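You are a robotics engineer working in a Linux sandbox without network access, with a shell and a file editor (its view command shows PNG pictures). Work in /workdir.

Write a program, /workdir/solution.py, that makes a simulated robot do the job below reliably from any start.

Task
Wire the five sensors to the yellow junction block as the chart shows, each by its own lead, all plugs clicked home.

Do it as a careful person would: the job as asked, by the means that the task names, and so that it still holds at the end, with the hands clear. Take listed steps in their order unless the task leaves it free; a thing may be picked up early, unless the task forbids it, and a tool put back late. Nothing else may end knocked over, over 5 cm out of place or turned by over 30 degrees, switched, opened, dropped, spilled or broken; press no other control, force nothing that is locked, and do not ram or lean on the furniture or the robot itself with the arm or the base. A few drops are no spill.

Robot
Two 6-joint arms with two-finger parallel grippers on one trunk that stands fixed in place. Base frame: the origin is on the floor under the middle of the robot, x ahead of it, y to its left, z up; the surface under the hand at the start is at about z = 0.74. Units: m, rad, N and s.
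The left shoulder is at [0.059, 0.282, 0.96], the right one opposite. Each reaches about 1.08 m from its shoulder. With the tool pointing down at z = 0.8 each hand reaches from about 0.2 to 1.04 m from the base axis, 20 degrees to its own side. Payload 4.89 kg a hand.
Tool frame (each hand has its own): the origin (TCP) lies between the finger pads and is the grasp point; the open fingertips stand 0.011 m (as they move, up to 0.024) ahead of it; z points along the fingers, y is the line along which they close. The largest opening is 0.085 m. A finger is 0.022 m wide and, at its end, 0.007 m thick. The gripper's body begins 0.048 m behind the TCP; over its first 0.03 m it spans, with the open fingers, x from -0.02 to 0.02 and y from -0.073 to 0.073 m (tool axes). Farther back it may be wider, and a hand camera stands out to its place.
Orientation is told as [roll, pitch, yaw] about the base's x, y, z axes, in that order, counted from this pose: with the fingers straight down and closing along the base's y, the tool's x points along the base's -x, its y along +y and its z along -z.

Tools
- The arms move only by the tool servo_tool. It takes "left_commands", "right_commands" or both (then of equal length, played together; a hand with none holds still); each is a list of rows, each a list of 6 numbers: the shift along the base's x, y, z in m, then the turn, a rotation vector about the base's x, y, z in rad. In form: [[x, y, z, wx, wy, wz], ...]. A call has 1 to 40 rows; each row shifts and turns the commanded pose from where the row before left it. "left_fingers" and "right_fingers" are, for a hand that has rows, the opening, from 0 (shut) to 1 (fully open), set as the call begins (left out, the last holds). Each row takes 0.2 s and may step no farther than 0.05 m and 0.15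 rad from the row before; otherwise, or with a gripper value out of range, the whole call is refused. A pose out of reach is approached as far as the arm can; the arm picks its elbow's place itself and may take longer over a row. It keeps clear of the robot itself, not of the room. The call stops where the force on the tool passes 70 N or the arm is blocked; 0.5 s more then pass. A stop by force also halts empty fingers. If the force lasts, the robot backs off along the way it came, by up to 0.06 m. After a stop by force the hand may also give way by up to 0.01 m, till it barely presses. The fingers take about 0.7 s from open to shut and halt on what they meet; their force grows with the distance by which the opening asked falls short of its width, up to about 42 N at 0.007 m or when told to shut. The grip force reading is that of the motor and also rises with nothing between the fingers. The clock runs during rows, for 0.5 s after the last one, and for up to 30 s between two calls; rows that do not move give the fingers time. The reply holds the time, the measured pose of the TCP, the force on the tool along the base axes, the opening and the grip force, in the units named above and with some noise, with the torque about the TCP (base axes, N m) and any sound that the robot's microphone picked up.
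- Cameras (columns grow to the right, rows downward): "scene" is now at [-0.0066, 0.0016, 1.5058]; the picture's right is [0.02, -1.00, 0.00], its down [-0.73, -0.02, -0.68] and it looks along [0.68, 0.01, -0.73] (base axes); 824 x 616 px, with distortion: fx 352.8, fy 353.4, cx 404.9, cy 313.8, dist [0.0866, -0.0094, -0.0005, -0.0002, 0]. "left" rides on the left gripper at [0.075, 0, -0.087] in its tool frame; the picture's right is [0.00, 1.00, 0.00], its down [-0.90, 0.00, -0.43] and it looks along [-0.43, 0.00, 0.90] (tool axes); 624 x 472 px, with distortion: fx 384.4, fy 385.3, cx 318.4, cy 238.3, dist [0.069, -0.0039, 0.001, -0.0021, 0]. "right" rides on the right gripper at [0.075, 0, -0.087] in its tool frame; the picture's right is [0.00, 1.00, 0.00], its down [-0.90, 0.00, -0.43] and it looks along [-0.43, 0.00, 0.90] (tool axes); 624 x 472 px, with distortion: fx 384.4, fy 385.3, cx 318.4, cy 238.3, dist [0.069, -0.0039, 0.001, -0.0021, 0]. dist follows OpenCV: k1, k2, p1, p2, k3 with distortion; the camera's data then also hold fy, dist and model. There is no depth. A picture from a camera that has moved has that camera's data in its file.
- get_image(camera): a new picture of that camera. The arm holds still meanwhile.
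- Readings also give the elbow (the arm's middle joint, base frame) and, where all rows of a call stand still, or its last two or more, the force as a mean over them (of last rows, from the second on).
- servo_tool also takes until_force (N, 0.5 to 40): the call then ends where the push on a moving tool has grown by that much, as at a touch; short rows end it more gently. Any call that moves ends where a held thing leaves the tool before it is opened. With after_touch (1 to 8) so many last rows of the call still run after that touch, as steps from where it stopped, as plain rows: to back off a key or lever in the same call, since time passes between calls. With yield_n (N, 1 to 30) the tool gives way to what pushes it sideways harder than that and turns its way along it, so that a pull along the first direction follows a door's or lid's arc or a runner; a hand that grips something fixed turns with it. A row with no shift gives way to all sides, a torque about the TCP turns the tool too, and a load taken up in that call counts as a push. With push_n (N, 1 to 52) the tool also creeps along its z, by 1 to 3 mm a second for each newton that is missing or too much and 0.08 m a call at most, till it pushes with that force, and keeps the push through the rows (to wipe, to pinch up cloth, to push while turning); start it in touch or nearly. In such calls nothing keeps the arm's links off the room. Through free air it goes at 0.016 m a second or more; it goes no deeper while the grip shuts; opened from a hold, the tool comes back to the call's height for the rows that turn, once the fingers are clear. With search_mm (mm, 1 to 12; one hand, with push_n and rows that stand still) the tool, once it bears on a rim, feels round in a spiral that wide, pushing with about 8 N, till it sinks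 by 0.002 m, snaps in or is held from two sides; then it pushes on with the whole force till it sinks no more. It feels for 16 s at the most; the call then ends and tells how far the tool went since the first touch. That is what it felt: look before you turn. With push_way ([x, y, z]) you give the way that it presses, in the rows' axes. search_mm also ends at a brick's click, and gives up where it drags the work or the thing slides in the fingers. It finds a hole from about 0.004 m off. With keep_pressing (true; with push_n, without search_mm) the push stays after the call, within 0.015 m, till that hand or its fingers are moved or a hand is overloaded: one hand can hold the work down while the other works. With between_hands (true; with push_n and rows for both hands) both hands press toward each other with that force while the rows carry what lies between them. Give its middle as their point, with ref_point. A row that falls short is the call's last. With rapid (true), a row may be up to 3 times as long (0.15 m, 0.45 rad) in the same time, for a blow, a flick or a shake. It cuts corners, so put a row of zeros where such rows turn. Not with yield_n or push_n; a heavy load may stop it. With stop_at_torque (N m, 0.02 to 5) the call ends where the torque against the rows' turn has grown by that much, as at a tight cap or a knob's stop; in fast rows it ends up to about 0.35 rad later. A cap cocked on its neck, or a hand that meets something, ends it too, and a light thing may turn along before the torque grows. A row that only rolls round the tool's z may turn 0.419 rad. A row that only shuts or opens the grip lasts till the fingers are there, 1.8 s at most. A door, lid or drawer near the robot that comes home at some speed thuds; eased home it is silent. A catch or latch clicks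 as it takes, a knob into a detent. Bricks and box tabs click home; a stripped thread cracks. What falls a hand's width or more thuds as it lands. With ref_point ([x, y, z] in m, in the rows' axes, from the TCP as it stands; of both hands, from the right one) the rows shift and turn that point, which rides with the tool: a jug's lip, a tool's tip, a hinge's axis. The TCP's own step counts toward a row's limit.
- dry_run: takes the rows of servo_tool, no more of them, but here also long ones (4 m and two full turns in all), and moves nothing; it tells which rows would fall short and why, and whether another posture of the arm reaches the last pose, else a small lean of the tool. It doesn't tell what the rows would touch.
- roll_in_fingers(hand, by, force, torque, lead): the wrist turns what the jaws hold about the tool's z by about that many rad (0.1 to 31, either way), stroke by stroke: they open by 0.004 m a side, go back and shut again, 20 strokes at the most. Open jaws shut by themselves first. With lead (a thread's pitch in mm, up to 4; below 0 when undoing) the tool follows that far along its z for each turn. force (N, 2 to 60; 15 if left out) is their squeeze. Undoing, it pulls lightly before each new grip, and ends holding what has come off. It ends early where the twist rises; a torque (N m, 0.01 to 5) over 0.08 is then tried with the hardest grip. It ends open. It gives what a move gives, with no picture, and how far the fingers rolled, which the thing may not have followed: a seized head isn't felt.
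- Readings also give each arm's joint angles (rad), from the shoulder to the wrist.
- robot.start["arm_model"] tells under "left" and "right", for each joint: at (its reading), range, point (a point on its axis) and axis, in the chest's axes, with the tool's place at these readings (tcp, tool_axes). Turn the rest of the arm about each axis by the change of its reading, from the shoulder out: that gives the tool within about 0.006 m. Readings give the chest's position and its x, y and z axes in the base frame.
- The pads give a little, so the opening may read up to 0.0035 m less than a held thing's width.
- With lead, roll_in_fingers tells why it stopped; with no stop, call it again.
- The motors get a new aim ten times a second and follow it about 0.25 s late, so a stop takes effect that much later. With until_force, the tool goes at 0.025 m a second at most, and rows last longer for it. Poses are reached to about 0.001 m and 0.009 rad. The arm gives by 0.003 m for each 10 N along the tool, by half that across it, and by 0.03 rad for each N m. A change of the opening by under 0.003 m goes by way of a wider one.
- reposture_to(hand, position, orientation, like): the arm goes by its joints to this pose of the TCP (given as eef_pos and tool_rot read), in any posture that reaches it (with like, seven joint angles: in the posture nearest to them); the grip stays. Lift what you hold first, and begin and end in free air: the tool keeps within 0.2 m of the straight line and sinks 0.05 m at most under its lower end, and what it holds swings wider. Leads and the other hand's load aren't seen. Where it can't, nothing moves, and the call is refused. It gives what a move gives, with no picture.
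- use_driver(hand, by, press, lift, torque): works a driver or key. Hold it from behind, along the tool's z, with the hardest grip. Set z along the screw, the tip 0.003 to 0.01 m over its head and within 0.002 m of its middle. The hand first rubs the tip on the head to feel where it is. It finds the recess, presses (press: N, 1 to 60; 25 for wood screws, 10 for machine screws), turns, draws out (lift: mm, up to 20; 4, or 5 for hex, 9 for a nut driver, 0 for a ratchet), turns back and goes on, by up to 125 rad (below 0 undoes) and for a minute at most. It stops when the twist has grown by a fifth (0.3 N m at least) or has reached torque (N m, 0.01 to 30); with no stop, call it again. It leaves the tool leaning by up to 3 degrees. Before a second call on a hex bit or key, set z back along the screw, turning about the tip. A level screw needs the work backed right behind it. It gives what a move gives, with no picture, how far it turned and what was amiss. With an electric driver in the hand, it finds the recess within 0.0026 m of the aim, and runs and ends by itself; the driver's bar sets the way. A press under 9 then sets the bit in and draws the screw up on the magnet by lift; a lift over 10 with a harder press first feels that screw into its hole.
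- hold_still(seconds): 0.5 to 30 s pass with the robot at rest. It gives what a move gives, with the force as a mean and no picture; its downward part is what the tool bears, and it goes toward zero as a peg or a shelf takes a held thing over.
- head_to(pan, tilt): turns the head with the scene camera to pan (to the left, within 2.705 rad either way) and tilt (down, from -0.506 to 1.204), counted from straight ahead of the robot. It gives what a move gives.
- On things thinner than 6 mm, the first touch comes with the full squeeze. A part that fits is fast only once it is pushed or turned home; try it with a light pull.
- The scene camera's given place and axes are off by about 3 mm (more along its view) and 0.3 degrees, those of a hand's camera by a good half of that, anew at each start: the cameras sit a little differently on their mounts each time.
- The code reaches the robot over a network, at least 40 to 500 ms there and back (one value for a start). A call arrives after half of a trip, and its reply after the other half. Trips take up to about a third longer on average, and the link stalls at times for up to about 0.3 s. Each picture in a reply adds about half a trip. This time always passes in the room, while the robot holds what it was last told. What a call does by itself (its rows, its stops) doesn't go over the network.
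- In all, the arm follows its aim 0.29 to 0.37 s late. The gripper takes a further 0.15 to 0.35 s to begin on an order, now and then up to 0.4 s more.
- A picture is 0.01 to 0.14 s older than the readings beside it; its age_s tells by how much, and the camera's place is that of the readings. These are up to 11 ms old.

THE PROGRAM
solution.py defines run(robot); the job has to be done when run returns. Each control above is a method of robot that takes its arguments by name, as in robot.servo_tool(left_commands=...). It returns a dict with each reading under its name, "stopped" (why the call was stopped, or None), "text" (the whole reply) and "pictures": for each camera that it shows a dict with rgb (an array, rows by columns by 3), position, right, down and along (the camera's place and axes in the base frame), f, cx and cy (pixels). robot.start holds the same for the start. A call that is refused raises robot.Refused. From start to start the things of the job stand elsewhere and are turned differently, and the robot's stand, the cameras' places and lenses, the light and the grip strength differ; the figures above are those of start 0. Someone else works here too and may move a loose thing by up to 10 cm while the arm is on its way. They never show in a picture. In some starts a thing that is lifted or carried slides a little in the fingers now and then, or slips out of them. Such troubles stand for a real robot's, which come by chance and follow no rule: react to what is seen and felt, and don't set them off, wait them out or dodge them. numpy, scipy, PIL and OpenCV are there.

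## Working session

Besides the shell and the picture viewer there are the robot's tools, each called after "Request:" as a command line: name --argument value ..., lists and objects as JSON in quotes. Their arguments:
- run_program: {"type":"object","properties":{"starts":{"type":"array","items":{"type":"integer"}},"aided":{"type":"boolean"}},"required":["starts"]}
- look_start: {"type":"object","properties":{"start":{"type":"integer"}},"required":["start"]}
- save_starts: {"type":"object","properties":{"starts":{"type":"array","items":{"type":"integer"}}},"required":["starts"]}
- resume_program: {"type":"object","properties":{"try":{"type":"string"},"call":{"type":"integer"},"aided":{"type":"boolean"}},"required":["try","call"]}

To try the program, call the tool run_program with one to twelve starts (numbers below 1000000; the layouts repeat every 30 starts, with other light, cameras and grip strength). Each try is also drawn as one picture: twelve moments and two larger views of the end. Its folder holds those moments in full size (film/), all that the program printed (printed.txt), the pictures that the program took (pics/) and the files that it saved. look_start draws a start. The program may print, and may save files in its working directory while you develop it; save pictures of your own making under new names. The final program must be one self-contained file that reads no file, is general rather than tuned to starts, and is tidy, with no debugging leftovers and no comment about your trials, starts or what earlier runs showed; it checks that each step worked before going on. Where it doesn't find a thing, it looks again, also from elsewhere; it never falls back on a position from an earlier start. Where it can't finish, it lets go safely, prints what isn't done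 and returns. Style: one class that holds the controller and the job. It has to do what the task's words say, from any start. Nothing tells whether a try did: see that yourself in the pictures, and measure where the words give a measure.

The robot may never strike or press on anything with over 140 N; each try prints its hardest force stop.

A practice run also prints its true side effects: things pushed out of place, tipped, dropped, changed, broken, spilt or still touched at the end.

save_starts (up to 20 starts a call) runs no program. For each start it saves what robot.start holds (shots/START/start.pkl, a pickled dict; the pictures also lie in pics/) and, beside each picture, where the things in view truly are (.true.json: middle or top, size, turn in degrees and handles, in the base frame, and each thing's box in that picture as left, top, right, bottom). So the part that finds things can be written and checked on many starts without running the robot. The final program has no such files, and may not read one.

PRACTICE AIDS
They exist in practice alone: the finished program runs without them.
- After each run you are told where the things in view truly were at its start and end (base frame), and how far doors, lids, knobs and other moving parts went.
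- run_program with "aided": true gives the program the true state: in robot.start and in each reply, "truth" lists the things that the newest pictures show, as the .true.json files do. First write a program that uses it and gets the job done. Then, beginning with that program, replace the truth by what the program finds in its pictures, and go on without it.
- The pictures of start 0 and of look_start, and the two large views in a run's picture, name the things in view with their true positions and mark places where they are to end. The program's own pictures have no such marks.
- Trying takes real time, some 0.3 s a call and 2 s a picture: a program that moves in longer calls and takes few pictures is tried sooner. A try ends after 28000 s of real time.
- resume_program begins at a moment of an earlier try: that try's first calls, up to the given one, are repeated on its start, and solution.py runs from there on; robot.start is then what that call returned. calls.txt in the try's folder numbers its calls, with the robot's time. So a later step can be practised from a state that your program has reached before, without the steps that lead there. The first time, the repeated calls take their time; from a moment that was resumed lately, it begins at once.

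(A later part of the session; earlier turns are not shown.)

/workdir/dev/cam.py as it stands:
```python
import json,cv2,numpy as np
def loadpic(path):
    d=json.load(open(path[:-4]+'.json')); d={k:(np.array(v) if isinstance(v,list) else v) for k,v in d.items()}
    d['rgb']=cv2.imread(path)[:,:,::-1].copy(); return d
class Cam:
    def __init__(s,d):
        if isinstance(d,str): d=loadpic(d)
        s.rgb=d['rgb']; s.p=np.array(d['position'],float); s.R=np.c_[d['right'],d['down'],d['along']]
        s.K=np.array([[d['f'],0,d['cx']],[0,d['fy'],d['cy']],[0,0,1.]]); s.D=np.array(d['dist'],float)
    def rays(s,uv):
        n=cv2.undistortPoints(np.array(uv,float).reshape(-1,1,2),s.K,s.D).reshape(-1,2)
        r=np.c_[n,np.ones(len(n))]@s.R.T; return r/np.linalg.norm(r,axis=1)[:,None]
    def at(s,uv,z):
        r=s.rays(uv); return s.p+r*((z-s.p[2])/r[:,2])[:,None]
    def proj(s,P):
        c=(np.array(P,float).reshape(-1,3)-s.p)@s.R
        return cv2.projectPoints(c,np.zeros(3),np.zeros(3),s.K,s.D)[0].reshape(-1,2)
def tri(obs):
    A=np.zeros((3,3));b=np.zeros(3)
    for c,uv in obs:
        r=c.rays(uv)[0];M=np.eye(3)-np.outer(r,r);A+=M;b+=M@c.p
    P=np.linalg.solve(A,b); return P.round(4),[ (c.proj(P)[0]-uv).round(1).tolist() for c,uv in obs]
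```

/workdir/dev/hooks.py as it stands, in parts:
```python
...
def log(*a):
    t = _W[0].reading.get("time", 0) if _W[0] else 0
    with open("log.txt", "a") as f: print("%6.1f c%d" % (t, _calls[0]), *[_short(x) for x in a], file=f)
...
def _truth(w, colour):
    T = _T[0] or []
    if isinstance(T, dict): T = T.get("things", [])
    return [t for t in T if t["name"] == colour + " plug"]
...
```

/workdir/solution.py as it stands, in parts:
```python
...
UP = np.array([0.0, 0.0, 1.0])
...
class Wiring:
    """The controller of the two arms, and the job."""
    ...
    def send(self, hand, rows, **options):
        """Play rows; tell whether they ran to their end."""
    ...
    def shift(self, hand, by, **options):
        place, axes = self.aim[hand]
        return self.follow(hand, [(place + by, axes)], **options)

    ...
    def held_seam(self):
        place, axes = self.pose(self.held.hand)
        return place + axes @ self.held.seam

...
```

```bash
cd /workdir; for s in 5 13 18; do echo "== $s"; cut -c1-230 runs/017_start$s/log.txt; done
```

```text
== 5
  43.2 c16 sockets [ 0.7658 -0.0998  0.7726 -0.0028  0.8997 -0.1001  0.8029 -0.0028] [ 1.2 -0.7  0.7  5.5 -0.9 -0.7 -1.1 -1.1 -0.5 -1.  -1.  -0.1] 55 1.1234
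  56.8 c19 pairing (np.float32(4.49816), (0, 1, 2, 3, 4)) 0.5367
  56.8 c19 pairing (np.float32(4.3234425), (3, 0, 4, 1, 2)) 0.2409
  56.8 c19 {'green': (('sensor', 0), ('port', 3)), 'orange': (('sensor', 1), ('port', 0)), 'black': (('sensor', 2), ('port', 4)), 'blue': (('sensor', 3), ('port', 1)), 'red': (('sensor', 4), ('port', 2))}
  77.8 c24 buried {'blue'} {'green': 2, 'black': 2, 'blue': 2, 'red': 2, 'orange': 2}
  77.8 c24 first green {cost=2.4177 plug={colour=green seam=[0.7249 0.1067 0.7481] way=[ 0.2157 -0.9765  0.    ] doubt=0.0527} hand=left slant=0.6109 toward=3.6652} [-0.089  0.184  0.   ] 1.0
  99.0 c29   fit green err [-0.1 -0.1  1.8] tilt 86.8 90 doubt 0.0955
 110.2 c34   down [-0.0007 -0.0003 -0.0001] [-0.6  0.3 -0.2] None
 112.7 c35   grip 0.015 33.4 [0.9 0.5 0.3] {colour=green seam=[-0.0007  0.      0.0273] way=[0.5732 0.     0.8194] hand=left}
 114.3 c37   held err(tool) [-0.5  0.6  0.2] tilt 86.8 90 width 0.015
 121.2 c39    tr lifted A [-0.049  0.257  0.279] [([-0.083, 0.251, 0.023], 37)]
 122.8 c40    tr lay A [-0.087  0.257  0.28 ] [([-0.088, 0.251, 0.023], 37)]
 127.1 c41    tr lay A [-0.087  0.055  0.28 ] [([-0.087, 0.219, 0.024], 31)]
 130.1 c42    tr lay A [-0.087 -0.035  0.189] [([-0.074, 0.2, 0.011], 73)]
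 132.7 c43    tr lay A [-0.027 -0.054  0.129] [([-0.071, 0.197, 0.009], 81)]
 134.2 c44    tr lay A [ 0.004 -0.054  0.111] [([-0.07, 0.198, 0.009], 80)]
 135.9 c46   held err(tool) [-0.9 -0.   0.2] tilt 0.0 3 width 0.0151
 145.4 c51   touch 0.0058 [ 0.4  0.5 -0.3] [-0.0007 -0.0006]
 150.6 c52   push True 0.013 [ 0.5  0.8 -0.3] [ 0.0002 -0.0008]
 152.4 c53   pull True 0.013 0.013 [0.9 1.  0.1]
 162.2 c57 second green {cost=1.699 plug={colour=green seam=[0.6927 0.1034 0.7481] way=[-0.276   0.9612  0.    ] doubt=0.0425} hand=left slant=0.8727 toward=2.618} rel [-0.074  0.259 -0.025]
 170.2 c61   fit green err [0.3 1.  0.7] tilt 84.2 80 doubt 0.0874
 180.5 c66   down [ 0.0011  0.001  -0.0005] [ 0.4 -0.9 -0.2] None
 183.0 c67   grip 0.0144 33.8 [0.9 0.9 0.3] {colour=green seam=[0.0026 0.     0.026 ] way=[0.7675 0.     0.641 ] hand=left}
 184.6 c69   held err(tool) [-1.   0.7  0.7] tilt 84.2 79 width 0.0144
 197.0 c75   held err(tool) [-0.3 -0.3  0.2] tilt 0.3 4 width 0.0144
 206.2 c80   touch 0.002 [ 0.2 -0.1  1.8] [0.0004 0.0011]
 210.4 c81   push False 0.0021 [-1.1  0.6  3.6] [0.0008 0.0004]
 216.6 c85   pull False 0.0021 -0.0067 [-0.5 -0.2 -0.4]
 219.3 c86 TROUBLE the green plug did not click home
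 227.4 c92    !  ['heard: thud']
 231.5 c93 second green {cost=1.5805 plug={colour=green seam=[ 0.6496 -0.1042  0.7481] way=[-0.6867  0.7269  0.    ] doubt=0.0283} hand=right slant=0.7854 toward=3.6652} rel [-0.116  0.051 -0.025]
 245.5 c98   fit green err [-0.2  0.2 -1.5] tilt 70.0 74 doubt 0.1242
 256.5 c103   down [-0.0004 -0.0005  0.0002] [-0.3  0.2  0.5] None
 258.9 c104   grip 0.0146 34.0 [-0.7 -0.1 -0.5] {colour=green seam=[0.0013 0.     0.0274] way=[0.7082 0.     0.706 ] hand=right}
 260.6 c106   held err(tool) [-4.4 -0.5  1. ] tilt 70.0 90 width 0.0146
 273.1 c112   held err(tool) [-4.5 -0.3  1.6] tilt 0.3 21 width 0.0146
 282.2 c117   touch 0.0057 [-1.7  0.7  2.6] [0.0011 0.0002]
 286.8 c118   push False 0.009 [1.7 1.8 1.5] [0.0045 0.0025]
 291.7 c121   pull False 0.0089 0.0011 [0.4 0.5 0.1]
 294.4 c122 TROUBLE the green plug did not click home
 301.2 c127    !  ['heard: thud']
 309.6 c129 TROUBLE no green plug can be gripped
== 13
  44.0 c16 sockets [ 0.7659  0.05    0.7719 -0.0024  0.8999  0.0496  0.8018 -0.0027] [-1.4  1.6 -2.   0.8  0.2  1.   1.3  0.5  1.5 -0.9 -0.6  6.4] 58 0.9915
  57.2 c19 pairing (np.float32(4.6341), (0, 1, 2, 3, 4)) 0.8021
  57.2 c19 pairing (np.float32(4.2824993), (3, 0, 4, 1, 2)) 0.2836
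  57.2 c19 {'green': (('sensor', 0), ('port', 3)), 'orange': (('sensor', 1), ('port', 0)), 'black': (('sensor', 2), ('port', 4)), 'blue': (('sensor', 3), ('port', 1)), 'red': (('sensor', 4), ('port', 2))}
  77.3 c24 buried {'blue'} {'green': 2, 'black': 2, 'red': 2, 'orange': 2, 'blue': 2}
  77.3 c24 first green {cost=1.2678 plug={colour=green seam=[0.6498 0.319  0.7474] way=[-0.5439 -0.8391  0.    ] doubt=0.0578} hand=left slant=0.6109 toward=4.3197} [-0.09   0.184  0.   ] 1.0
  95.1 c29   fit green err [-0.1 -0.6  0.4] tilt 89.3 90 doubt 0.082
 105.9 c34   down [ 0.0003 -0.0001 -0.0002] [0.6 0.9 0.1] None
 108.4 c35   grip 0.0148 41.9 [ 0.2 -0.2 -0.1] {colour=green seam=[-0.0004  0.      0.0274] way=[0.5749 0.     0.8182] hand=left}
 110.1 c37   held err(tool) [ 0.7 -0.3 -0. ] tilt 89.3 90 width 0.0148
 116.4 c39    tr lifted A [-0.088  0.311  0.28 ] [([-0.055, 0.256, 0.024], 36)]
 117.5 c40    tr lay A [-0.088  0.311  0.28 ] [([-0.055, 0.257, 0.024], 38)]
 122.8 c41    tr lay A [-0.087  0.053  0.28 ] [([-0.055, 0.22, 0.021], 49)]
 125.9 c42    tr lay A [-0.089 -0.037  0.19 ] [([-0.051, 0.095, 0.014], 69)]
 128.5 c43    tr lay A [-0.027 -0.057  0.13 ] [([-0.06, 0.092, 0.015], 67)]
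 129.9 c44    tr lay A [ 0.003 -0.057  0.112] [([-0.065, 0.087, 0.015], 66)]
 131.7 c46   held err(tool) [ 0.7 -0.  -0.5] tilt 0.1 2 width 0.0148
 141.0 c51   touch 0.0046 [0.  0.7 4. ] [-0.0002  0.0004]
 146.1 c52   push True 0.0135 [0.7 1.2 0. ] [0.0005 0.    ]
 147.3 c53   pull True 0.0135 0.0135 [ 3.4 -0.1 -0.4]
 162.0 c59 TROUBLE no green plug can be gripped
 169.8 c64 TROUBLE no green plug can be gripped
 177.5 c69 TROUBLE no green plug can be gripped
== 18
  41.0 c16 sockets [ 0.5665 -0.05    0.7723  0.0032  0.7003 -0.0495  0.8024  0.0036] [-0.1  0.1  2.7  1.6 -0.4 -2.9 -1.1 -0.7 -2.3  1.1  0.9  0.1] 54 1.1085
  53.2 c19 pairing (np.float32(4.578287), (0, 1, 2, 3, 4)) 0.6712
  53.2 c19 pairing (np.float32(4.27961), (3, 0, 4, 1, 2)) 0.2577
  53.2 c19 {'green': (('sensor', 0), ('port', 3)), 'orange': (('sensor', 1), ('port', 0)), 'black': (('sensor', 2), ('port', 4)), 'blue': (('sensor', 3), ('port', 1)), 'red': (('sensor', 4), ('port', 2))}
  72.9 c24 buried {'green', 'red'} {'green': 2, 'black': 2, 'red': 2, 'orange': 2, 'blue': 2}
  72.9 c24 first blue {cost=1.7371 plug={colour=blue seam=[ 0.4316 -0.166   0.7478] way=[0.4834 0.8754 0.    ] doubt=0.0467} hand=left slant=0.6109 toward=1.5708} [-0.089 -0.184  0.   ] -1.0
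  90.7 c29   fit blue err [0.5 1.  0.5] tilt 86.5 90 doubt 0.0808
 102.1 c34   down [ 0.0003  0.0001 -0.0002] [ 0.5 -0.5  0.5] None
 104.7 c35   grip 0.0146 23.1 [-0.1  0.   0.3] {colour=blue seam=[-0.0009  0.      0.0275] way=[0.577  0.     0.8167] hand=left}
 106.4 c37   held err(tool) [-0.8 -0.1 -1.1] tilt 86.5 90 width 0.0142
 117.6 c39    tr lifted A [-0.089 -0.159  0.281] [([-0.076, -0.158, 0.023], 42)]
 118.7 c40    tr lay A [-0.089 -0.16   0.281] [([-0.076, -0.158, 0.023], 43)]
 121.3 c41    tr lay A [-0.089 -0.054  0.28 ] [([-0.077, -0.143, 0.028], 9)]
 124.4 c42    tr lay A [-0.09   0.035  0.19 ] [([-0.078, -0.133, 0.028], 11)]
 126.9 c43    tr lay A [-0.028  0.056  0.131] [([-0.08, -0.171, 0.008], 90)]
 128.4 c44    tr lay A [0.001 0.056 0.113] [([-0.08, -0.171, 0.008], 90)]
 130.1 c46   held err(tool) [-0.7  0.4 -1.2] tilt 0.1 1 width 0.0142
 139.2 c51   touch 0.005 [-0.5  2.7  2.5] [-0.0005  0.0004]
 143.7 c52   push True 0.0139 [ 1.4 -1.2  0.7] [-0.0004  0.0003]
 145.0 c53   pull True 0.0139 0.0138 [ 2.6 -0.8 -0.9]
 161.1 c61 second blue {cost=1.6375 plug={colour=blue seam=[ 0.4788 -0.2266  0.7478] way=[-0.2094 -0.9778  0.    ] doubt=0.0544} hand=right slant=0.6981 toward=3.6652} rel [-0.088 -0.232 -0.025]
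 169.7 c65   fit blue err [-0.2 -0.7 -0.2] tilt 85.7 90 doubt 0.0787
 177.3 c68   down [0.0011 0.0038 0.0043] [-0.5  0.1  1. ] stopped in row 5 (right hand): the force on the tool changed by as much as was asked; the commanded pose now lies on the row's line, as far along as the tool got
 179.8 c69   grip 0.0145 22.6 [ 0.4 -0.3  0.4] {colour=blue seam=[-0.0009  0.      0.0334] way=[0.6425 0.     0.7663] hand=right}
 181.4 c71   held err(tool) [-1.1  0.5 -0.1] tilt 85.7 90 width 0.0145
 194.0 c77   held err(tool) [-0.8  0.4  0.1] tilt 0.2 4 width 0.0145
 202.3 c82   touch -0.0008 [-1.  -0.1  1.6] [ 0.0009 -0.0007]
 218.8 c83   push True 0.0174 [ 0.  -1.4  2.2] [0.0007 0.0001]
 222.8 c86   pull True 0.0174 0.0173 [-0.4 -0.6 -1.7]
 230.9 c90 buried {'green', 'red', 'blue'} {'green': 2, 'red': 2, 'blue': 1, 'orange': 2, 'black': 2}
 230.9 c90 first orange {cost=1.0457 plug={colour=orange seam=[ 0.6808 -0.2711  0.7478] way=[0.0168 0.9999 0.    ] doubt=0.0332} hand=right slant=0.6109 toward=1.5708} [-0.09  -0.128  0.   ] -1.0
 249.7 c95   fit orange err [ 0.2 -0.7  0.7] tilt 88.5 90 doubt 0.053
 258.5 c98   down [ 0.0002 -0.0017  0.0009] [-0.2  0.2 -0.2] None
 261.1 c99   grip 0.0152 23.0 [0.  0.  0.4] {colour=orange seam=[-0.0002  0.      0.0296] way=[0.5691 0.     0.8223] hand=right}
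 262.8 c101   held err(tool) [ 0.1 -0.3  0.1] tilt 88.5 90 width 0.0149
 269.1 c103    tr lifted A [ 0.113 -0.27   0.28 ] [([0.156, -0.249, 0.012], 73)]
 273.3 c104    tr lay A [-0.09  -0.271  0.276] [([0.026, -0.31, 0.019], 53)]
 278.8 c105    tr lay A [-0.09   0.004  0.277] [([-0.005, -0.185, 0.021], 47)]
 281.9 c106    tr lay A [-0.089  0.094  0.189] [([-0.01, -0.178, 0.017], 62)]
 284.4 c107    tr lay A [-0.03   0.114  0.128] [([-0.011, -0.179, 0.017], 62)]
 285.8 c108    tr lay A [-0.001  0.114  0.111] [([-0.016, -0.182, 0.017], 61)]
 287.5 c110   held err(tool) [ 0.4 -0.3  0.3] tilt 0.2 1 width 0.0149
 295.3 c114   touch 0.0041 [-2.6 -1.4  4.4] [-0.0002  0.0001]
 300.6 c115   push True 0.0197 [-6.3 -0.9 20.5] [-0.      0.0004]
 305.9 c119   pull True 0.0197 0.0197 [2.9 0.5 0.4]
 319.9 c124 second orange {cost=3.2479 plug={colour=orange seam=[ 0.5547 -0.2416  0.7478] way=[ 0.3287 -0.9444  0.    ] doubt=0.0422} hand=right slant=1.1694 toward=3.927} rel [-0.012 -0.304 -0.025]
 328.4 c128   fit orange err [-0.2 -0.5 -0.6] tilt 59.5 61 doubt 0.0539
 338.7 c133   down [-0.0001  0.0002 -0.0012] [-0.1  0.   0.3] None
 341.2 c134   grip 0.0145 22.9 [0.2 0.5 0.4] {colour=orange seam=[0.0075 0.     0.0232] way=[0.9199 0.     0.3923] hand=right}
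 342.9 c136   held err(tool) [-0.5 -0.2 -1. ] tilt 59.5 60 width 0.0145
 354.8 c142   held err(tool) [ 0.2  0.1 -0.2] tilt 0.5 2 width 0.0145
 363.9 c147   touch 0.0061 [-2.4  1.3  4.5] [0.0003 0.0004]
 368.4 c148   push True 0.013 [-2.5  0.9  1.9] [0.0004 0.0004]
 372.4 c151   pull True 0.0131 0.013 [ 3.3 -0.3 -2.4]
 384.6 c158 buried {'green', 'red', 'orange', 'blue'} {'green': 2, 'red': 2, 'blue': 1, 'orange': 1, 'black': 2}
 384.6 c158 TROUBLE no black plug can be gripped
 398.6 c163 buried {'green', 'red', 'orange', 'black', 'blue'} {'blue': 1, 'orange': 1, 'black': 2, 'green': 2, 'red': 2}
 398.6 c163 first green {cost=3.7053 plug={colour=green seam=[0.4252 0.1791 0.7478] way=[-0.1949 -0.9808  0.    ] doubt=0.0598} hand=left slant=0.5236 toward=4.7124} [-0.09   0.094  0.   ] 1.0
 413.0 c167   fit green err [-0.   0.4  0.4] tilt 89.6 90 doubt 0.088
 423.5 c172   down [0.     0.0006 0.0026] [ 0.1  0.5 -0.5] None
 426.2 c173   grip 0.0147 23.2 [-0.6  0.7 -0.5] {colour=green seam=[-0.0039  0.      0.0292] way=[0.4998 0.     0.8662] hand=left}
 427.9 c175   held err(tool) [-24.9   6.9  15.1] tilt 89.6 90 width 0.0
 427.9 c175 TROUBLE the green plug has slipped out
 427.9 c176    ! stopped in row 1 (left hand): the held thing left the tool; the commanded pose is now the  []
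 438.6 c180 buried {'green', 'red', 'orange', 'black', 'blue'} {'blue': 1, 'orange': 1, 'green': 2, 'black': 2, 'red': 2}
 438.6 c180 first green {cost=3.6627 plug={colour=green seam=[0.4165 0.182  0.7478] way=[-0.2793 -0.9602  0.    ] doubt=0.0577} hand=left slant=0.5236 toward=4.7124} [-0.09   0.094  0.   ] 1.0
 453.9 c184   fit green err [-0.1 -0.1 -0.9] tilt 88.4 90 doubt 0.0867
 462.9 c187   down [ 0.0014  0.001  -0.0012] [-0.5  0.9  0. ] None
 465.4 c188   grip 0.0149 22.6 [-0.8 -0.2 -0.1] {colour=green seam=[-0.0007  0.      0.0283] way=[0.4953 0.     0.8687] hand=left}
 467.1 c190   held err(tool) [-0.  -0.5 -0.1] tilt 88.4 90 width 0.0149
 473.4 c192    tr lifted A [-0.092  0.282  0.281] [([-0.072, 0.228, 0.012], 73)]
 474.4 c193    tr lay A [-0.092  0.282  0.281] [([-0.072, 0.228, 0.012], 73)]
 480.7 c194    tr lay A [-0.091 -0.033  0.28 ] [([-0.073, 0.17, 0.02], 50)]
 483.8 c195    tr lay A [-0.091 -0.122  0.191] [([-0.073, 0.17, 0.021], 50)]
 486.7 c196    tr lay A [-0.032 -0.054  0.127] [([-0.073, 0.17, 0.021], 50)]
 488.2 c197    tr lay A [-0.003 -0.055  0.111] [([-0.073, 0.17, 0.021], 50)]
 489.9 c199   held err(tool) [ 0.4 -0.4  0.3] tilt 0.2 1 width 0.0149
 499.4 c204   touch 0.0046 [-0.4 -0.3  0.8] [-0.0003 -0.0003]
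 503.8 c205   push True 0.012 [-0.3  1.6  1.6] [-0.0003 -0.0003]
 506.5 c207   pull True 0.012 0.012 [-0.5  0.  -1.1]
 518.3 c211 second green {cost=2.389 plug={colour=green seam=[0.4901 0.1305 0.7478] way=[-0.3912  0.9203  0.    ] doubt=0.1013} hand=left slant=1.1694 toward=2.618} rel [-0.076  0.237 -0.025]
 528.2 c215   fit green err [-0.4  2.4 -6.1] tilt 79.5 73 doubt 0.9576
 528.2 c215 TROUBLE the green plug is not seen clearly
```

```bash
cd /workdir; cat src/40_survey.py; cat dev/load.py dev/mont.py; ls runs/017_start18 runs/017_start18/pics | head -80
```

```text
    # ---------------------------------------------------------------- the block, the sensors and the chart

    def find_block(self):
        """Find the yellow block roughly, with the head camera."""
        for pan in (None, 0.0, 0.45, -0.45):
            if pan is not None:
                self.reading = self.robot.head_to(pan=pan, tilt=0.83)
            view = self.picture("scene")
            for pixels in blobs(colour_layer(view, "yellow") > 0.5, 150):
                points = at_height(view, pixels, self.table + 0.7 * BLOCK_HEIGHT)
                middle, way = long_axis(points)
                if 0.24 < np.ptp(points @ way) < 0.36 and np.linalg.norm(middle[:2]) < 1.1:
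                    self.axes = axes_from(UP, np.cross(way * np.sign(way[1]), UP))
                    self.centre = np.r_[middle[:2], self.table] + 0.008 * self.axes[:, 0]
                    self.solids = [box(self.local(0.08, 0, 0.03), [0.13, 0.2, 0.04], self.axes)]
                    self.chart = [box(self.local(0.4, 0, 0.13), [0.14, 0.45, 0.14], self.axes)]
                    return
        raise Trouble("the yellow block is not to be seen")

    def measure_sockets(self, views):
        """Fit the two rows of sockets and the seats of both hand cameras to the rings in these views."""
        rows = []
        for guess, reach in ((self.local(0, 0, BLOCK_HEIGHT), 0.05), (self.local(0.15, 0, SENSOR_HEIGHT), 0.08)):
            score, middle, turn = find_row(views, guess, self.axes, reach)
            if score < 0.45:
                raise Trouble("the sockets are not to be seen")
            rows.append(np.r_[middle, turn])
        first = np.r_[rows[0], rows[1], np.zeros(12)]
        spread = np.r_[[1, 1, 0.0002, 1, 1, 1, 1, 1], ([0.0015] * 3 + [0.004] * 3) * 2]

        def unpack(values):
            self.mount = dict(zip(HANDS, values[8:].reshape(2, 6)))
            for view in views:
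                self.place_view(view, self.mount[view.camera])
            return np.concatenate([row_of_sockets(row[:3], row[3]) for row in values[:8].reshape(2, 4)])

        def misfit(values):
            sockets = unpack(values)
            errors = [(project(view, sockets[k]) - pixel) / 0.25 for view, k, pixel in seen]
            return np.r_[np.ravel(errors), (values - first) / spread, (values[6] - values[2] - SENSOR_HEIGHT + BLOCK_HEIGHT) / 0.001]

        values = first
        for reach in (0.006, 0.003):
            seen = [(view, k, ring_pixel(view, socket, reach)) for k, socket in enumerate(unpack(values)) for view in views]
            seen = [sighting for sighting in seen if sighting[2] is not None]
            if len(seen) < 5 * len(views):
                raise Trouble("too few sockets are to be seen")
            values = least_squares(misfit, values, x_scale=1e-3, loss="soft_l1").x
        error = np.median(np.abs(misfit(values)[:2 * len(seen)]))
        log("sockets", values[:8].round(4), (values[8:] * 1000).round(1), len(seen), error)
        if error > 3:
            raise Trouble("the views of the sockets do not agree")
        self.sockets = dict(zip(itertools.product(("port", "sensor"), range(SOCKETS)), unpack(values)))
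        self.table = values[2] - BLOCK_HEIGHT
        self.centre, self.axes = np.r_[values[:2], self.table], axes_from(UP, level(values[3]))
        foot, axes = np.r_[values[4:6], self.table], axes_from(UP, level(values[7]))
        self.solids = [box(self.local(-0.006, 0, BLOCK_HEIGHT / 2), [0.026, 0.147, BLOCK_HEIGHT / 2], self.axes),
                       box(foot + UP * SENSOR_HEIGHT / 2, [0.018, 0.138, SENSOR_HEIGHT / 2], axes),
                       box(foot + axes @ [0.036, 0, 0.015], [0.018, 0.152, 0.015], axes)]


    def label_sheet(self, key):
        """The points of a socket's label: on a sensor's front, or on the block before a port."""
        ahead, left = self.axes[:, 0], self.axes[:, 1]
        if key[0] == "sensor":
            return sheet(self.sockets[key] - 0.0175 * ahead - 0.016 * UP, -UP, -left, 0.009, 0.025, 0.0005)
        return sheet(self.sockets[key] - 0.0235 * ahead, -ahead, -left, 0.009, 0.009, 0.0004)

    def match_chart(self, view, chart, label_views):
        """For each colour on the chart, the sensor and the port whose labels match its row; or None."""
        found = []
        for kind, offset, half in (("sensor", -0.165, 0.06), ("port", 0.139, 0.026)):
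            cells = [chart.middle + ((row - 2) * ROW_PITCH - 0.0065) * chart.down + offset * chart.right for row in range(SOCKETS)]
            cells = [ink_on(view, sheet(cell, chart.down, chart.right, 0.0185, half, 0.0008)) for cell in cells]
            labels = [[ink_on(other, self.label_sheet((kind, k))) for other in label_views] for k in range(SOCKETS)]
            labels = [[label for label in seen if label is not None] for seen in labels]
            if any(cell is None for cell in cells) or not all(labels):
                return None
            cells = [cut_out(cell) for cell in cells]
            if kind == "sensor":
                sizes = [[(width, min(round(width * len(cell) / len(cell.T)), 30)) for width in range(64, 86, 3)] for cell in cells]
            else:
                sizes = [list(itertools.product((14, 17, 20, 23), (27, 30)))] * len(cells)
            scores = [max(([likeness(cell, label, size) for cell, size in zip(cells, sizes)] for label in seen), key=max) for seen in labels]
            order = pairing(np.array(scores).T)
            if order is None:
                return None
            found.append([(kind, k) for k in order])
        return dict(zip(chart.colours, zip(*found)))

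    def read_chart(self, label_views):
        """Find the chart, note it as an obstacle, and read which lead joins which sockets."""
        spot, chart = self.local(0.33, 0, 0.12), None
        for hand, distance, aside in (("left", 0.56, 0), ("right", 0.5, 0), ("left", 0.5, 0.2), ("right", 0.5, -0.2),
                                      ("left", 0.44, 0), ("right", 0.6, 0)):
            target = spot + (aside * self.axes[:, 1] if chart is None else 0)
            view = self.look_at(target, distance, hand, along=unit(self.axes[:, 0] - 0.75 * UP), downward=0, raised=0.05)
            seen = chart_pose(view)
            if seen is None:
                continue
            chart = seen
            spot = chart.middle - 0.024 * chart.right
            back = np.cross(UP, chart.right)
            self.chart = [box(spot - 0.033 * chart.down, [0.005, 0.215, 0.155], axes_from(-chart.down, back)),
                          box(np.r_[spot[:2], self.table + 0.05] + 0.07 * back, [0.06, 0.21, 0.06], axes_from(UP, back))]
            wiring = self.match_chart(view, chart, label_views)
            if wiring:
                return wiring
        raise Trouble("the chart cannot be read")

    def survey(self):
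        """Measure the sockets from several sides with both hands, then read the chart."""
        for hand in HANDS:
            self.park(hand)
        self.find_block()
        views, middle = [], self.local(0.062, 0, 0.04)
        for extra in (0.0, 0.04):
            for hand, side in zip(HANDS, (1, -1)):
                views.append(self.look_at(middle, 0.28 + extra, hand, along=0.7 * self.axes[:, 0] - UP, downward=0, raised=0.06))
                views += [self.look_at(middle, 0.27 + extra, hand, downward=side * toward, raised=0.0) for toward in (1.57, -1.4)]
            try:
                self.measure_sockets(views)
                return self.read_chart(views)
            except Trouble as trouble:
                reason = trouble
        raise reason
import glob,pickle,json,sys,time,numpy as np
def log(*a): print(*a)
src=''.join(open(f).read() for f in sorted(glob.glob('/workdir/src/*.py')))
exec(compile(src,'sol','exec'),globals())
class Fake:
    def __init__(s,n): s.start=pickle.load(open(f'/workdir/shots/{n}/start.pkl','rb'))
from mont import mont
from cam import loadpic
np.set_printoptions(suppress=True,linewidth=200)
def show(v,P): return (np.clip(sample(v,v.image,P),0,1.3)*190).astype(np.uint8)[...,::-1].copy()
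def survey(n):
    V,c,a,_=pickle.load(open(f'/workdir/runs/009_start{n}/views.pkl','rb'))
    w=Wiring(Fake(n)); w.sockets,w.mount,w.table,w.centre,w.axes,w.solids=pickle.load(open(f'/workdir/runs/009_start{n}/w.pkl','rb'))
    for v in V[1:]: w.place_view(v,w.mount[v.camera]); v.layers={}
    return w,V
import sys,cv2,numpy as np,glob,os
def mont(files,cols=2,scale=1.0,out='/workdir/v/a.png',crop=None):
    ims=[]
    for f in files:
        im=cv2.imread(f) if isinstance(f,str) else f
        if crop: im=im[crop[1]:crop[3],crop[0]:crop[2]]
        im=cv2.resize(im,None,fx=scale,fy=scale,interpolation=cv2.INTER_AREA if scale<1 else cv2.INTER_CUBIC)
        if isinstance(f,str): cv2.putText(im,os.path.basename(f)[:-4],(4,14),0,0.5,(0,255,255),1)
        ims.append(im)
    h=max(i.shape[0] for i in ims); w=max(i.shape[1] for i in ims)
    rows=-(-len(ims)//cols)
    M=np.zeros((h*rows,w*cols,3),np.uint8)
    for k,i in enumerate(ims): M[k//cols*h:k//cols*h+i.shape[0],k%cols*w:k%cols*w+i.shape[1]]=i
    cv2.imwrite(out,M)
if __name__=='__main__':
    mont(sys.argv[3:],int(sys.argv[1]),float(sys.argv[2]))
runs/017_start18:
calls.txt
film
film.png
held.pkl
log.txt
lying.pkl
pics
printed.txt
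solution.py
state.pkl

runs/017_start18/pics:
000_left.json
000_left.png
000_right.json
000_right.png
000_scene.json
000_scene.png
003_scene.json
003_scene.png
005_left.json
005_left.png
008_left.json
008_left.png
011_left.json
011_left.png
015_right.json
015_right.png
017_right.json
017_right.png
020_right.json
020_right.png
024_left.json
024_left.png
027_left.json
027_left.png
031_right.json
031_right.png
035_left.json
035_left.png
038_left.json
038_left.png
048_left.json
048_left.png
060_left.json
060_left.png
079_right.json
079_right.png
082_right.json
082_right.png
084_right.json
084_right.png
091_right.json
091_right.png
098_right.json
098_right.png
114_right.json
114_right.png
116_right.json
116_right.png
120_right.json
120_right.png
127_right.json
127_right.png
137_right.json
137_right.png
153_right.json
153_right.png
155_right.json
155_right.png
158_right.json
158_right.png
166_right.json
166_right.png
173_right.json
173_right.png
190_right.json
190_right.png
196_left.json
```

```bash
cd /workdir; ls runs/017_start18/pics/*.png | tail -12; ls runs/017_start13/pics/*.png | tail -8; python dev/mont.py 2 1 $(ls runs/017_start18/pics/*.png | tail -5 | head -4); cp v/a.png v/b.png;  python dev/mont.py 2 1 $(ls runs/017_start13/pics/*.png | tail -4)
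```

```text
runs/017_start18/pics/198_left.png
runs/017_start18/pics/201_left.png
runs/017_start18/pics/209_left.png
runs/017_start18/pics/215_left.png
runs/017_start18/pics/217_left.png
runs/017_start18/pics/219_left.png
runs/017_start18/pics/226_left.png
runs/017_start18/pics/236_left.png
runs/017_start18/pics/249_left.png
runs/017_start18/pics/251_left.png
runs/017_start18/pics/253_left.png
runs/017_start18/pics/258_left.png
runs/017_start13/pics/036_left.png
runs/017_start13/pics/039_left.png
runs/017_start13/pics/049_left.png
runs/017_start13/pics/061_left.png
runs/017_start13/pics/077_left.png
runs/017_start13/pics/083_left.png
runs/017_start13/pics/089_left.png
runs/017_start13/pics/095_left.png
```

View /workdir/v/b.png

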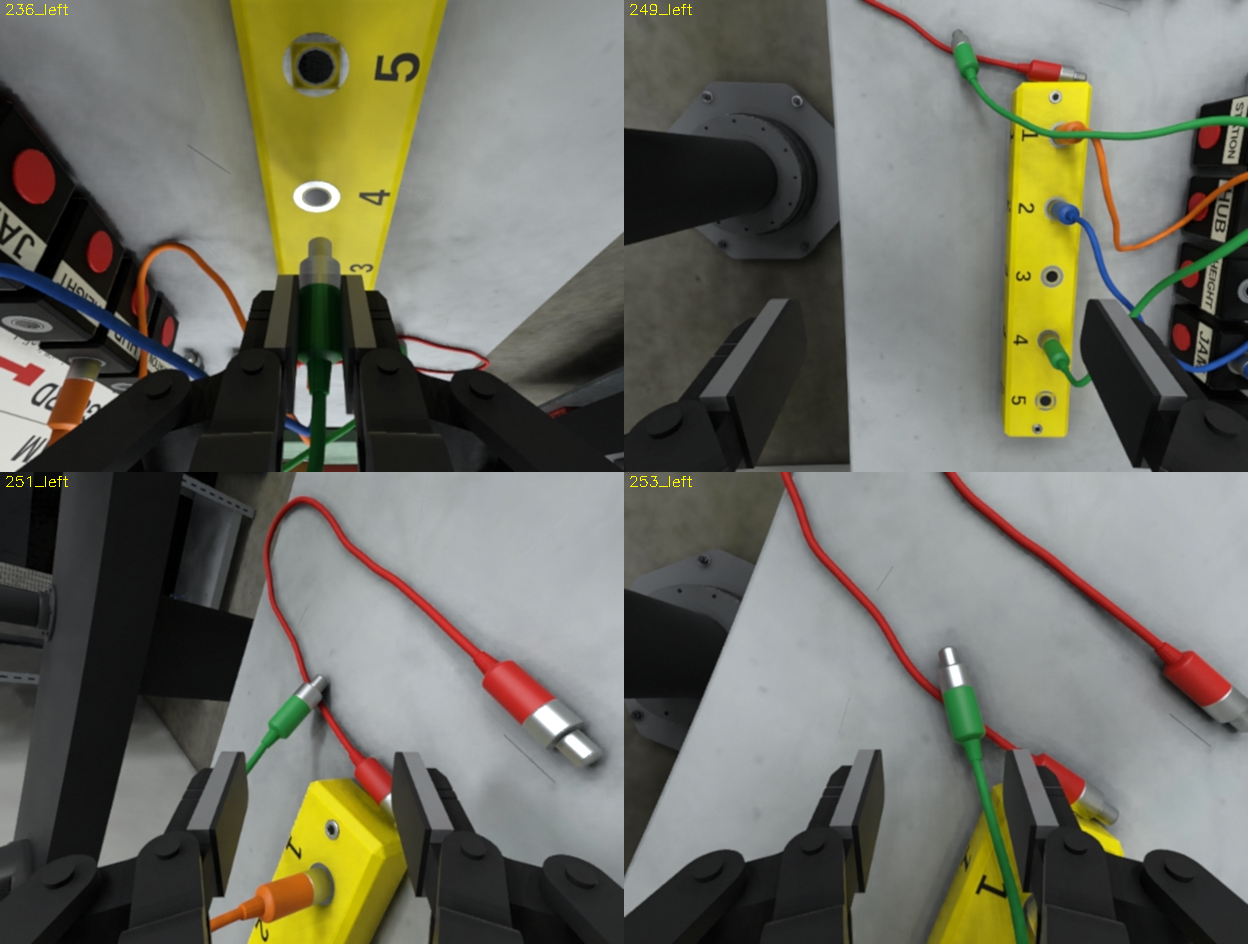

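View /workdir/v/a.png

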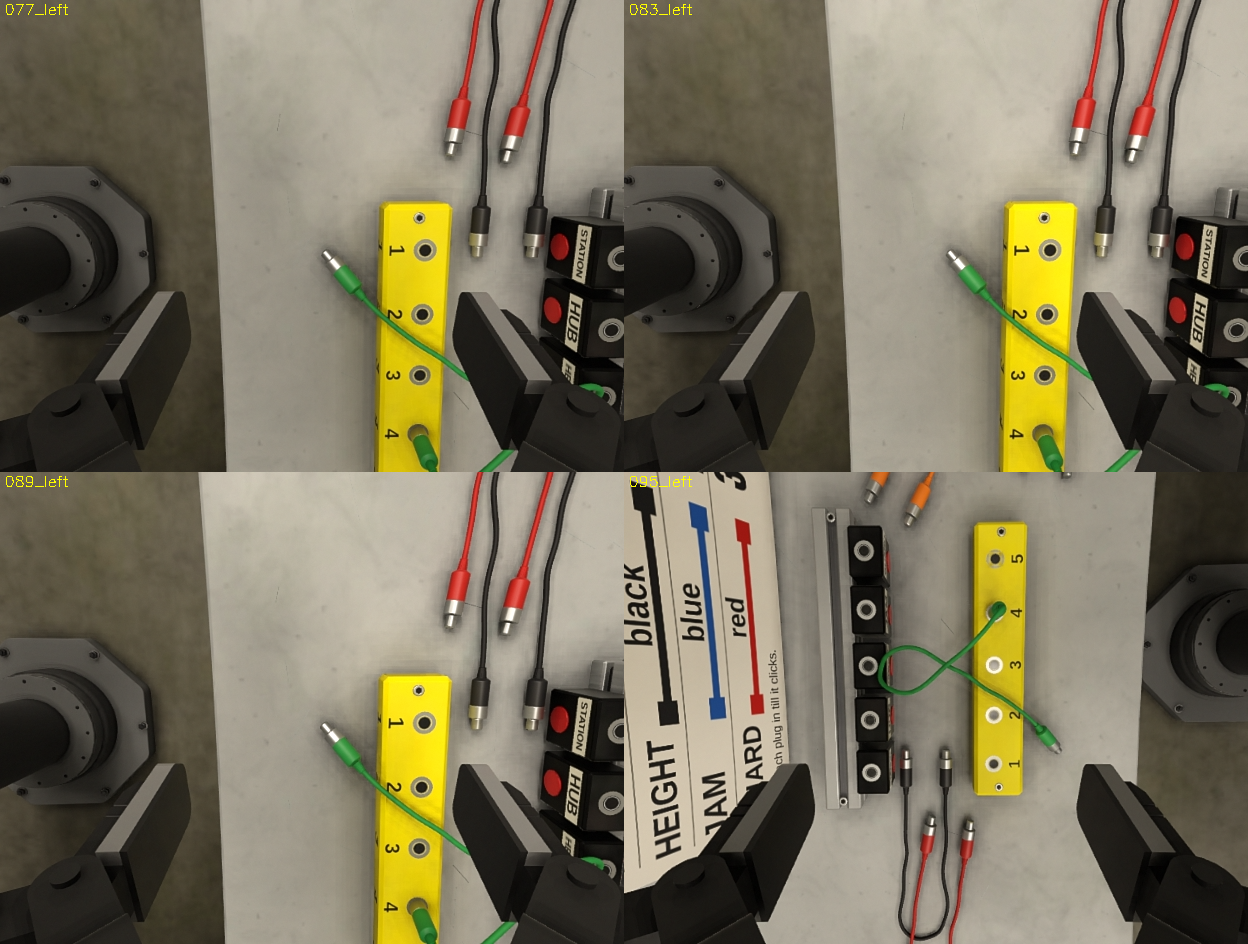

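```bash
cd /workdir; cat dev/exp1.py; cat build.sh; for s in 5 13 18; do stat -c '%y %n' runs/017_start$s/{solution.py,log.txt,film.png,pics/000_left.png}; done; cat runs/017_start18/printed.txt | tail -5; head -c 1200 shots/13/pics/000_scene.true.json
```

```text
def trace(w, tag):
    T = _truth(w, w.held.colour); A = w.held_seam()
    T = sorted(T, key=lambda t: -np.linalg.norm(t["centre"] - A))[:1]
    log("   tr", tag, "A", (A - w.centre).round(3), [((np.array(t["centre"]) - w.centre).round(3).tolist(), t["tilt"], t["yaw"]) for t in T])
def stepwise(w, pose, n, tag):
    hand = w.held.hand
    P = w.path(hand, w.aim[hand], pose, 0, 0.01)
    for k in range(n - 1, len(P) + n - 1, n):
        w.follow(hand, P[k - n + 1:k + 1], step=0.02)
        trace(w, tag + "-servo")
        w.reading["truth"] = w.robot.get_image(camera="scene")["truth"]
        trace(w, tag)
def lay_out(self, spot, side, key, toward):
    hand = self.held.hand
    s = self.held_seam()
    up = lambda p: self.upright_pose(self.held, self.local(*p), toward)
    stepwise(self, (self.aim[hand][0] + 0.08 * UP, self.aim[hand][1]), 4, "lift")
    stepwise(self, up((-0.098, 0.248, 0.294)), 3, "turn")
    for k in range(3): self.reading["truth"] = self.robot.get_image(camera="scene")["truth"]; trace(self, "wait")
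    stepwise(self, up((-0.137, 0.248, 0.342)), 3, "up")
    stepwise(self, up((-0.137, 0.11, 0.342)), 4, "drag")
    stepwise(self, up((-0.137, 0.04, 0.295)), 2, "down")
    stepwise(self, up((-0.123, -0.07, 0.2)), 3, "down2")
    raise RuntimeError("end")
Wiring.lay_out = lay_out
#!/bin/bash
cd /workdir; cat src/*.py dev/hooks.py > solution.py; python -m py_compile solution.py && wc -l solution.py
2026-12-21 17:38:44.707154296 +0000 runs/017_start5/solution.py
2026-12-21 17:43:25.763311695 +0000 runs/017_start5/log.txt
1970-01-01 00:00:00.000000000 +0000 runs/017_start5/film.png
1970-01-01 00:00:00.000000000 +0000 runs/017_start5/pics/000_left.png
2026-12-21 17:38:45.042690464 +0000 runs/017_start13/solution.py
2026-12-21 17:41:12.191305303 +0000 runs/017_start13/log.txt
1970-01-01 00:00:00.000000000 +0000 runs/017_start13/film.png
1970-01-01 00:00:00.000000000 +0000 runs/017_start13/pics/000_left.png
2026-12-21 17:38:45.136242301 +0000 runs/017_start18/solution.py
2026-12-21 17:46:40.270132890 +0000 runs/017_start18/log.txt
1970-01-01 00:00:00.000000000 +0000 runs/017_start18/film.png
1970-01-01 00:00:00.000000000 +0000 runs/017_start18/pics/000_left.png
plugged 5 t 546.5
{"time_s": 0.0, "things": [{"name": "green lead", "centre": [0.742, 0.417, 0.743], "corners": [[0.668, 0.345, 0.747], [0.708, 0.319, 0.747], [0.803, 0.471, 0.742], [0.767, 0.494, 0.742]], "top_z": 0.747, "box": [238, 293, 296, 330]}, {"name": "green plug", "centre": [0.654, 0.324, 0.747], "size": [0.015, 0.015, 0.055], "yaw": 147.0, "tilt": 90, "foot_top_z": [0.74, 0.755], "box": [282, 329, 299, 341]}, {"name": "green plug", "centre": [0.695, 0.298, 0.747], "size": [0.015, 0.015, 0.055], "yaw": -32.0, "tilt": 90, "foot_top_z": [0.74, 0.755], "box": [296, 318, 313, 329]}, {"name": "orange lead", "centre":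 [0.81, -0.251, 0.743], "corners": [[0.757, -0.318, 0.742], [0.782, -0.335, 0.742], [0.879, -0.173, 0.747], [0.836, -0.15, 0.747]], "top_z": 0.747, "box": [472, 283, 543, 317]}, {"name": "orange plug", "centre": [0.848, -0.128, 0.747], "size": [0.015, 0.015, 0.055], "yaw": -28.0, "tilt": 90, "foot_top_z": [0.74, 0.755], "box": [454, 285, 473, 294]}, {"name": "orange plug", "centre": [0.891, -0.151, 0.747], "size": [0.015, 0.015, 0.055], "yaw": -28.0, "tilt": 90, "foot_top_z": [0.74, 0.755], "box": [461, 276, 480, 285]}, {"name": "black lead", "centre": [0.848, 0.303, 0.743], "corner
```

```bash
cd /workdir; cat > dev/exp2.py <<'EOF'

def tr2(w, tag):
    T = _truth(w, w.held.colour); A = w.held_seam()
    T = sorted(T, key=lambda t: -np.linalg.norm(t["centre"] - A))[:1]
    log("   tr", tag, "A", (A - w.centre).round(3), [(((np.array(t["centre"]) - A) * 1000).round(0).tolist(), round(t["centre"][2] - w.table, 3), t["tilt"]) for t in T])
def lay_out(self, course, toward):
    hand = self.held.hand
    back = self.aim[hand][1] @ self.held.way
    self.shift(hand, 0.15 * UP - 0.04 * back, step=0.015)
    self.robot.get_image(camera="scene")
    tr2(self, "up")
    for k in range(8):
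        self.shift(hand, 0.04 * UP, step=0.01)
        tr2(self, "up")
    for k in range(14):
        self.send(hand, [np.zeros(6)]); tr2(self, "wait")
    self.robot.get_image(camera="scene"); self.robot.get_image(camera=hand)
    self.robot.hold_still(seconds=15)
    for k in range(8):
        self.send(hand, [np.zeros(6)]); tr2(self, "wait2")
    s = self.held_seam()
    self.shift(hand, [0, -np.sign(s[1] - self.centre[1]) * 0.2, 0], step=0.012)
    for k in range(10):
        self.send(hand, [np.zeros(6)]); tr2(self, "moved")
    self.robot.get_image(camera="scene")
    self.robot.hold_still(seconds=15)
    for k in range(6):
        self.send(hand, [np.zeros(6)]); tr2(self, "moved2")
    raise RuntimeError("end")
Wiring.lay_out = lay_out
EOF
cat src/*.py dev/hooks.py dev/exp2.py > solution.py
```

```text
(no output)
```

Request:
run_program --starts '[13,18,24]' --aided true

```text
start 13: the program ran to its end; ended at 198 s after 89 calls; force stops 0; side effects: green lead a is still touched; picture: runs/018_start13/film.png
truly, at the start (base frame, m): green lead middle [0.742, 0.417, 0.743]; green plug middle [0.654, 0.324, 0.747], turned 147.0 degrees; green plug middle [0.695, 0.298, 0.747], turned -32.0 degrees; orange lead middle [0.81, -0.251, 0.743]; orange plug middle [0.848, -0.128, 0.747], turned -28.0 degrees; orange plug middle [0.891, -0.151, 0.747], turned -28.0 degrees; black lead middle [0.848, 0.303, 0.743]; black plug middle [0.82, 0.178, 0.747], turned 179.0 degrees; black plug middle [0.868, 0.177, 0.747], turned -1.0 degrees; blue lead middle [0.685, -0.307, 0.743]; blue plug middle [0.681, -0.178, 0.747], turned -9.0 degrees; blue plug middle [0.729, -0.186, 0.747], turned 171.0 degrees; red lead middle [0.839, 0.387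, 0.745]; red plug middle [0.794, 0.266, 0.747], turned 171.0 degrees; red plug middle [0.842, 0.259, 0.747], turned 169.0 degrees
truly, at the end (base frame, m): green lead middle [0.706, 0.218, 1.028]; green plug middle [0.674, 0.155, 1.208], turned 131.0 degrees; green plug middle [0.72, 0.215, 0.804], turned 54.0 degrees; orange lead middle [0.81, -0.251, 0.743]; orange plug middle [0.848, -0.128, 0.747], turned -28.0 degrees; orange plug middle [0.891, -0.151, 0.747], turned -28.0 degrees; black lead middle [0.848, 0.303, 0.743]; black plug middle [0.82, 0.178, 0.747], turned 179.0 degrees; black plug middle [0.868, 0.177, 0.747], turned -1.0 degrees; blue lead middle [0.685, -0.307, 0.743]; blue plug middle [0.681, -0.178, 0.747], turned -9.0 degrees; blue plug middle [0.729, -0.186, 0.747], turned 171.0 degrees; red lead middle [0.839, 0.387, 0.745]; red plug middle [0.794, 0.266, 0.747], turned 171.0 degrees; red plug middle [0.842, 0.259, 0.747], turned 169.0 degrees
(colour, wiring[colour][1])
  File "solution.py", line 1147, in connect_first
    self.lay_out(self.trail(plan.plug, spot, port), plan.toward)
    ~~~~~~~~~~~~^^^^^^^^^^^^^^^^^^^^^^^^^^^^^^^^^^^^^^^^^^^^^^^^
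  File "solution.py", line 1297, in lay_out
    raise RuntimeError("end")
RuntimeError: end

plugged 0 t 197.8

start 18: the program ran to its end; ended at 189 s after 88 calls; force stops 0; side effects: blue lead a is still touched; picture: runs/018_start18/film.png
truly, at the start (base frame, m): green lead middle [0.476, 0.303, 0.744]; green plug middle [0.426, 0.184, 0.747], turned 168.0 degrees; green plug middle [0.473, 0.175, 0.747], turned 170.0 degrees; orange lead middle [0.702, -0.403, 0.743]; orange plug middle [0.681, -0.276, 0.747], turned -1.0 degrees; orange plug middle [0.729, -0.277, 0.747], turned -1.0 degrees; black lead middle [0.677, 0.318, 0.743]; black plug middle [0.649, 0.193, 0.747], turned 178.0 degrees; black plug middle [0.697, 0.191, 0.747], turned -2.0 degrees; blue lead middle [0.389, -0.292, 0.74]; blue plug middle [0.428, -0.169, 0.747], turned -29.0 degrees; blue plug middle [0.47, -0.193, 0.747], turned -29.0 degrees; red lead middle [0.514, 0.283, 0.745]; red plug middle [0.55, 0.16, 0.747], turned 25.0 degrees; red plug middle [0.592, 0.181, 0.747], turned 27.0 degrees; wiring chart middle [0.886, 0.052, 0.873], turned -89.0 degrees
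truly, at the end (base frame, m): green lead middle [0.476, 0.303, 0.744]; green plug middle [0.426, 0.184, 0.747], turned 168.0 degrees; green plug middle [0.473, 0.175, 0.747], turned 170.0 degrees; orange lead middle [0.702, -0.403, 0.743]; orange plug middle [0.681, -0.276, 0.747], turned -1.0 degrees; orange plug middle [0.729, -0.277, 0.747], turned -1.0 degrees; black lead middle [0.677, 0.318, 0.743]; black plug middle [0.649, 0.193, 0.747], turned 178.0 degrees; black plug middle [0.697, 0.191, 0.747], turned -2.0 degrees; blue lead middle [0.363, -0.1, 0.907]; blue plug middle [0.405, 0.008, 1.056], turned -31.0 degrees; blue plug middle [0.424, -0.226, 0.756], turned 43.0 degrees; red lead middle [0.514, 0.283, 0.745]; red plug middle [0.55, 0.16, 0.747], turned 25.0 degrees; red plug middle [0.592, 0.181, 0.747], turned 27.0 degrees
(colour, wiring[colour][1])
  File "solution.py", line 1147, in connect_first
    self.lay_out(self.trail(plan.plug, spot, port), plan.toward)
    ~~~~~~~~~~~~^^^^^^^^^^^^^^^^^^^^^^^^^^^^^^^^^^^^^^^^^^^^^^^^
  File "solution.py", line 1297, in lay_out
    raise RuntimeError("end")
RuntimeError: end

plugged 0 t 188.5

start 24: the program ran to its end; ended at 216 s after 101 calls; force stops 0; side effects: blue lead b is still touched; picture: runs/018_start24/film.png
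truly, at the start (base frame, m): green lead middle [0.471, 0.348, 0.743]; green plug middle [0.47, 0.22, 0.747], turned -170.0 degrees; green plug middle [0.518, 0.229, 0.747], turned 11.0 degrees; orange lead middle [0.692, -0.253, 0.743]; orange plug middle [0.705, -0.125, 0.747], turned -16.0 degrees; orange plug middle [0.751, -0.139, 0.747], turned -16.0 degrees; black lead middle [0.697, 0.447, 0.744]; black plug middle [0.712, 0.323, 0.747], turned 20.0 degrees; black plug middle [0.762, 0.331, 0.747], turned 18.0 degrees; blue lead middle [0.617, -0.247, 0.743]; blue plug middle [0.601, -0.12, 0.747], turned -3.0 degrees; blue plug middle [0.649, -0.123, 0.747], turned 176.0 degrees; red lead middle [0.635, 0.434, 0.744]; red plug middle [0.607, 0.309, 0.747], turned 178.0 degrees; red plug middle [0.656, 0.307, 0.747], turned -1.0 degrees
truly, at the end (base frame, m): green lead middle [0.471, 0.348, 0.743]; green plug middle [0.47, 0.22, 0.747], turned -170.0 degrees; green plug middle [0.518, 0.229, 0.747], turned 11.0 degrees; orange lead middle [0.692, -0.253, 0.743]; orange plug middle [0.705, -0.125, 0.747], turned -16.0 degrees; orange plug middle [0.751, -0.139, 0.747], turned -16.0 degrees; black lead middle [0.697, 0.447, 0.744]; black plug middle [0.712, 0.323, 0.747], turned 20.0 degrees; black plug middle [0.762, 0.331, 0.747], turned 18.0 degrees; blue lead middle [0.651, -0.033, 1.066]; blue plug middle [0.637, -0.037, 0.842], turned 84.0 degrees; blue plug middle [0.647, 0.038, 1.246], turned 163.0 degrees; red lead middle [0.635, 0.434, 0.744]; red plug middle [0.607, 0.309, 0.747], turned 178.0 degrees; red plug middle [0.656, 0.307, 0.747], turned -1.0 degrees
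(colour, wiring[colour][1])
  File "solution.py", line 1147, in connect_first
    self.lay_out(self.trail(plan.plug, spot, port), plan.toward)
    ~~~~~~~~~~~~^^^^^^^^^^^^^^^^^^^^^^^^^^^^^^^^^^^^^^^^^^^^^^^^
  File "solution.py", line 1297, in lay_out
    raise RuntimeError("end")
RuntimeError: end

plugged 0 t 215.9
```

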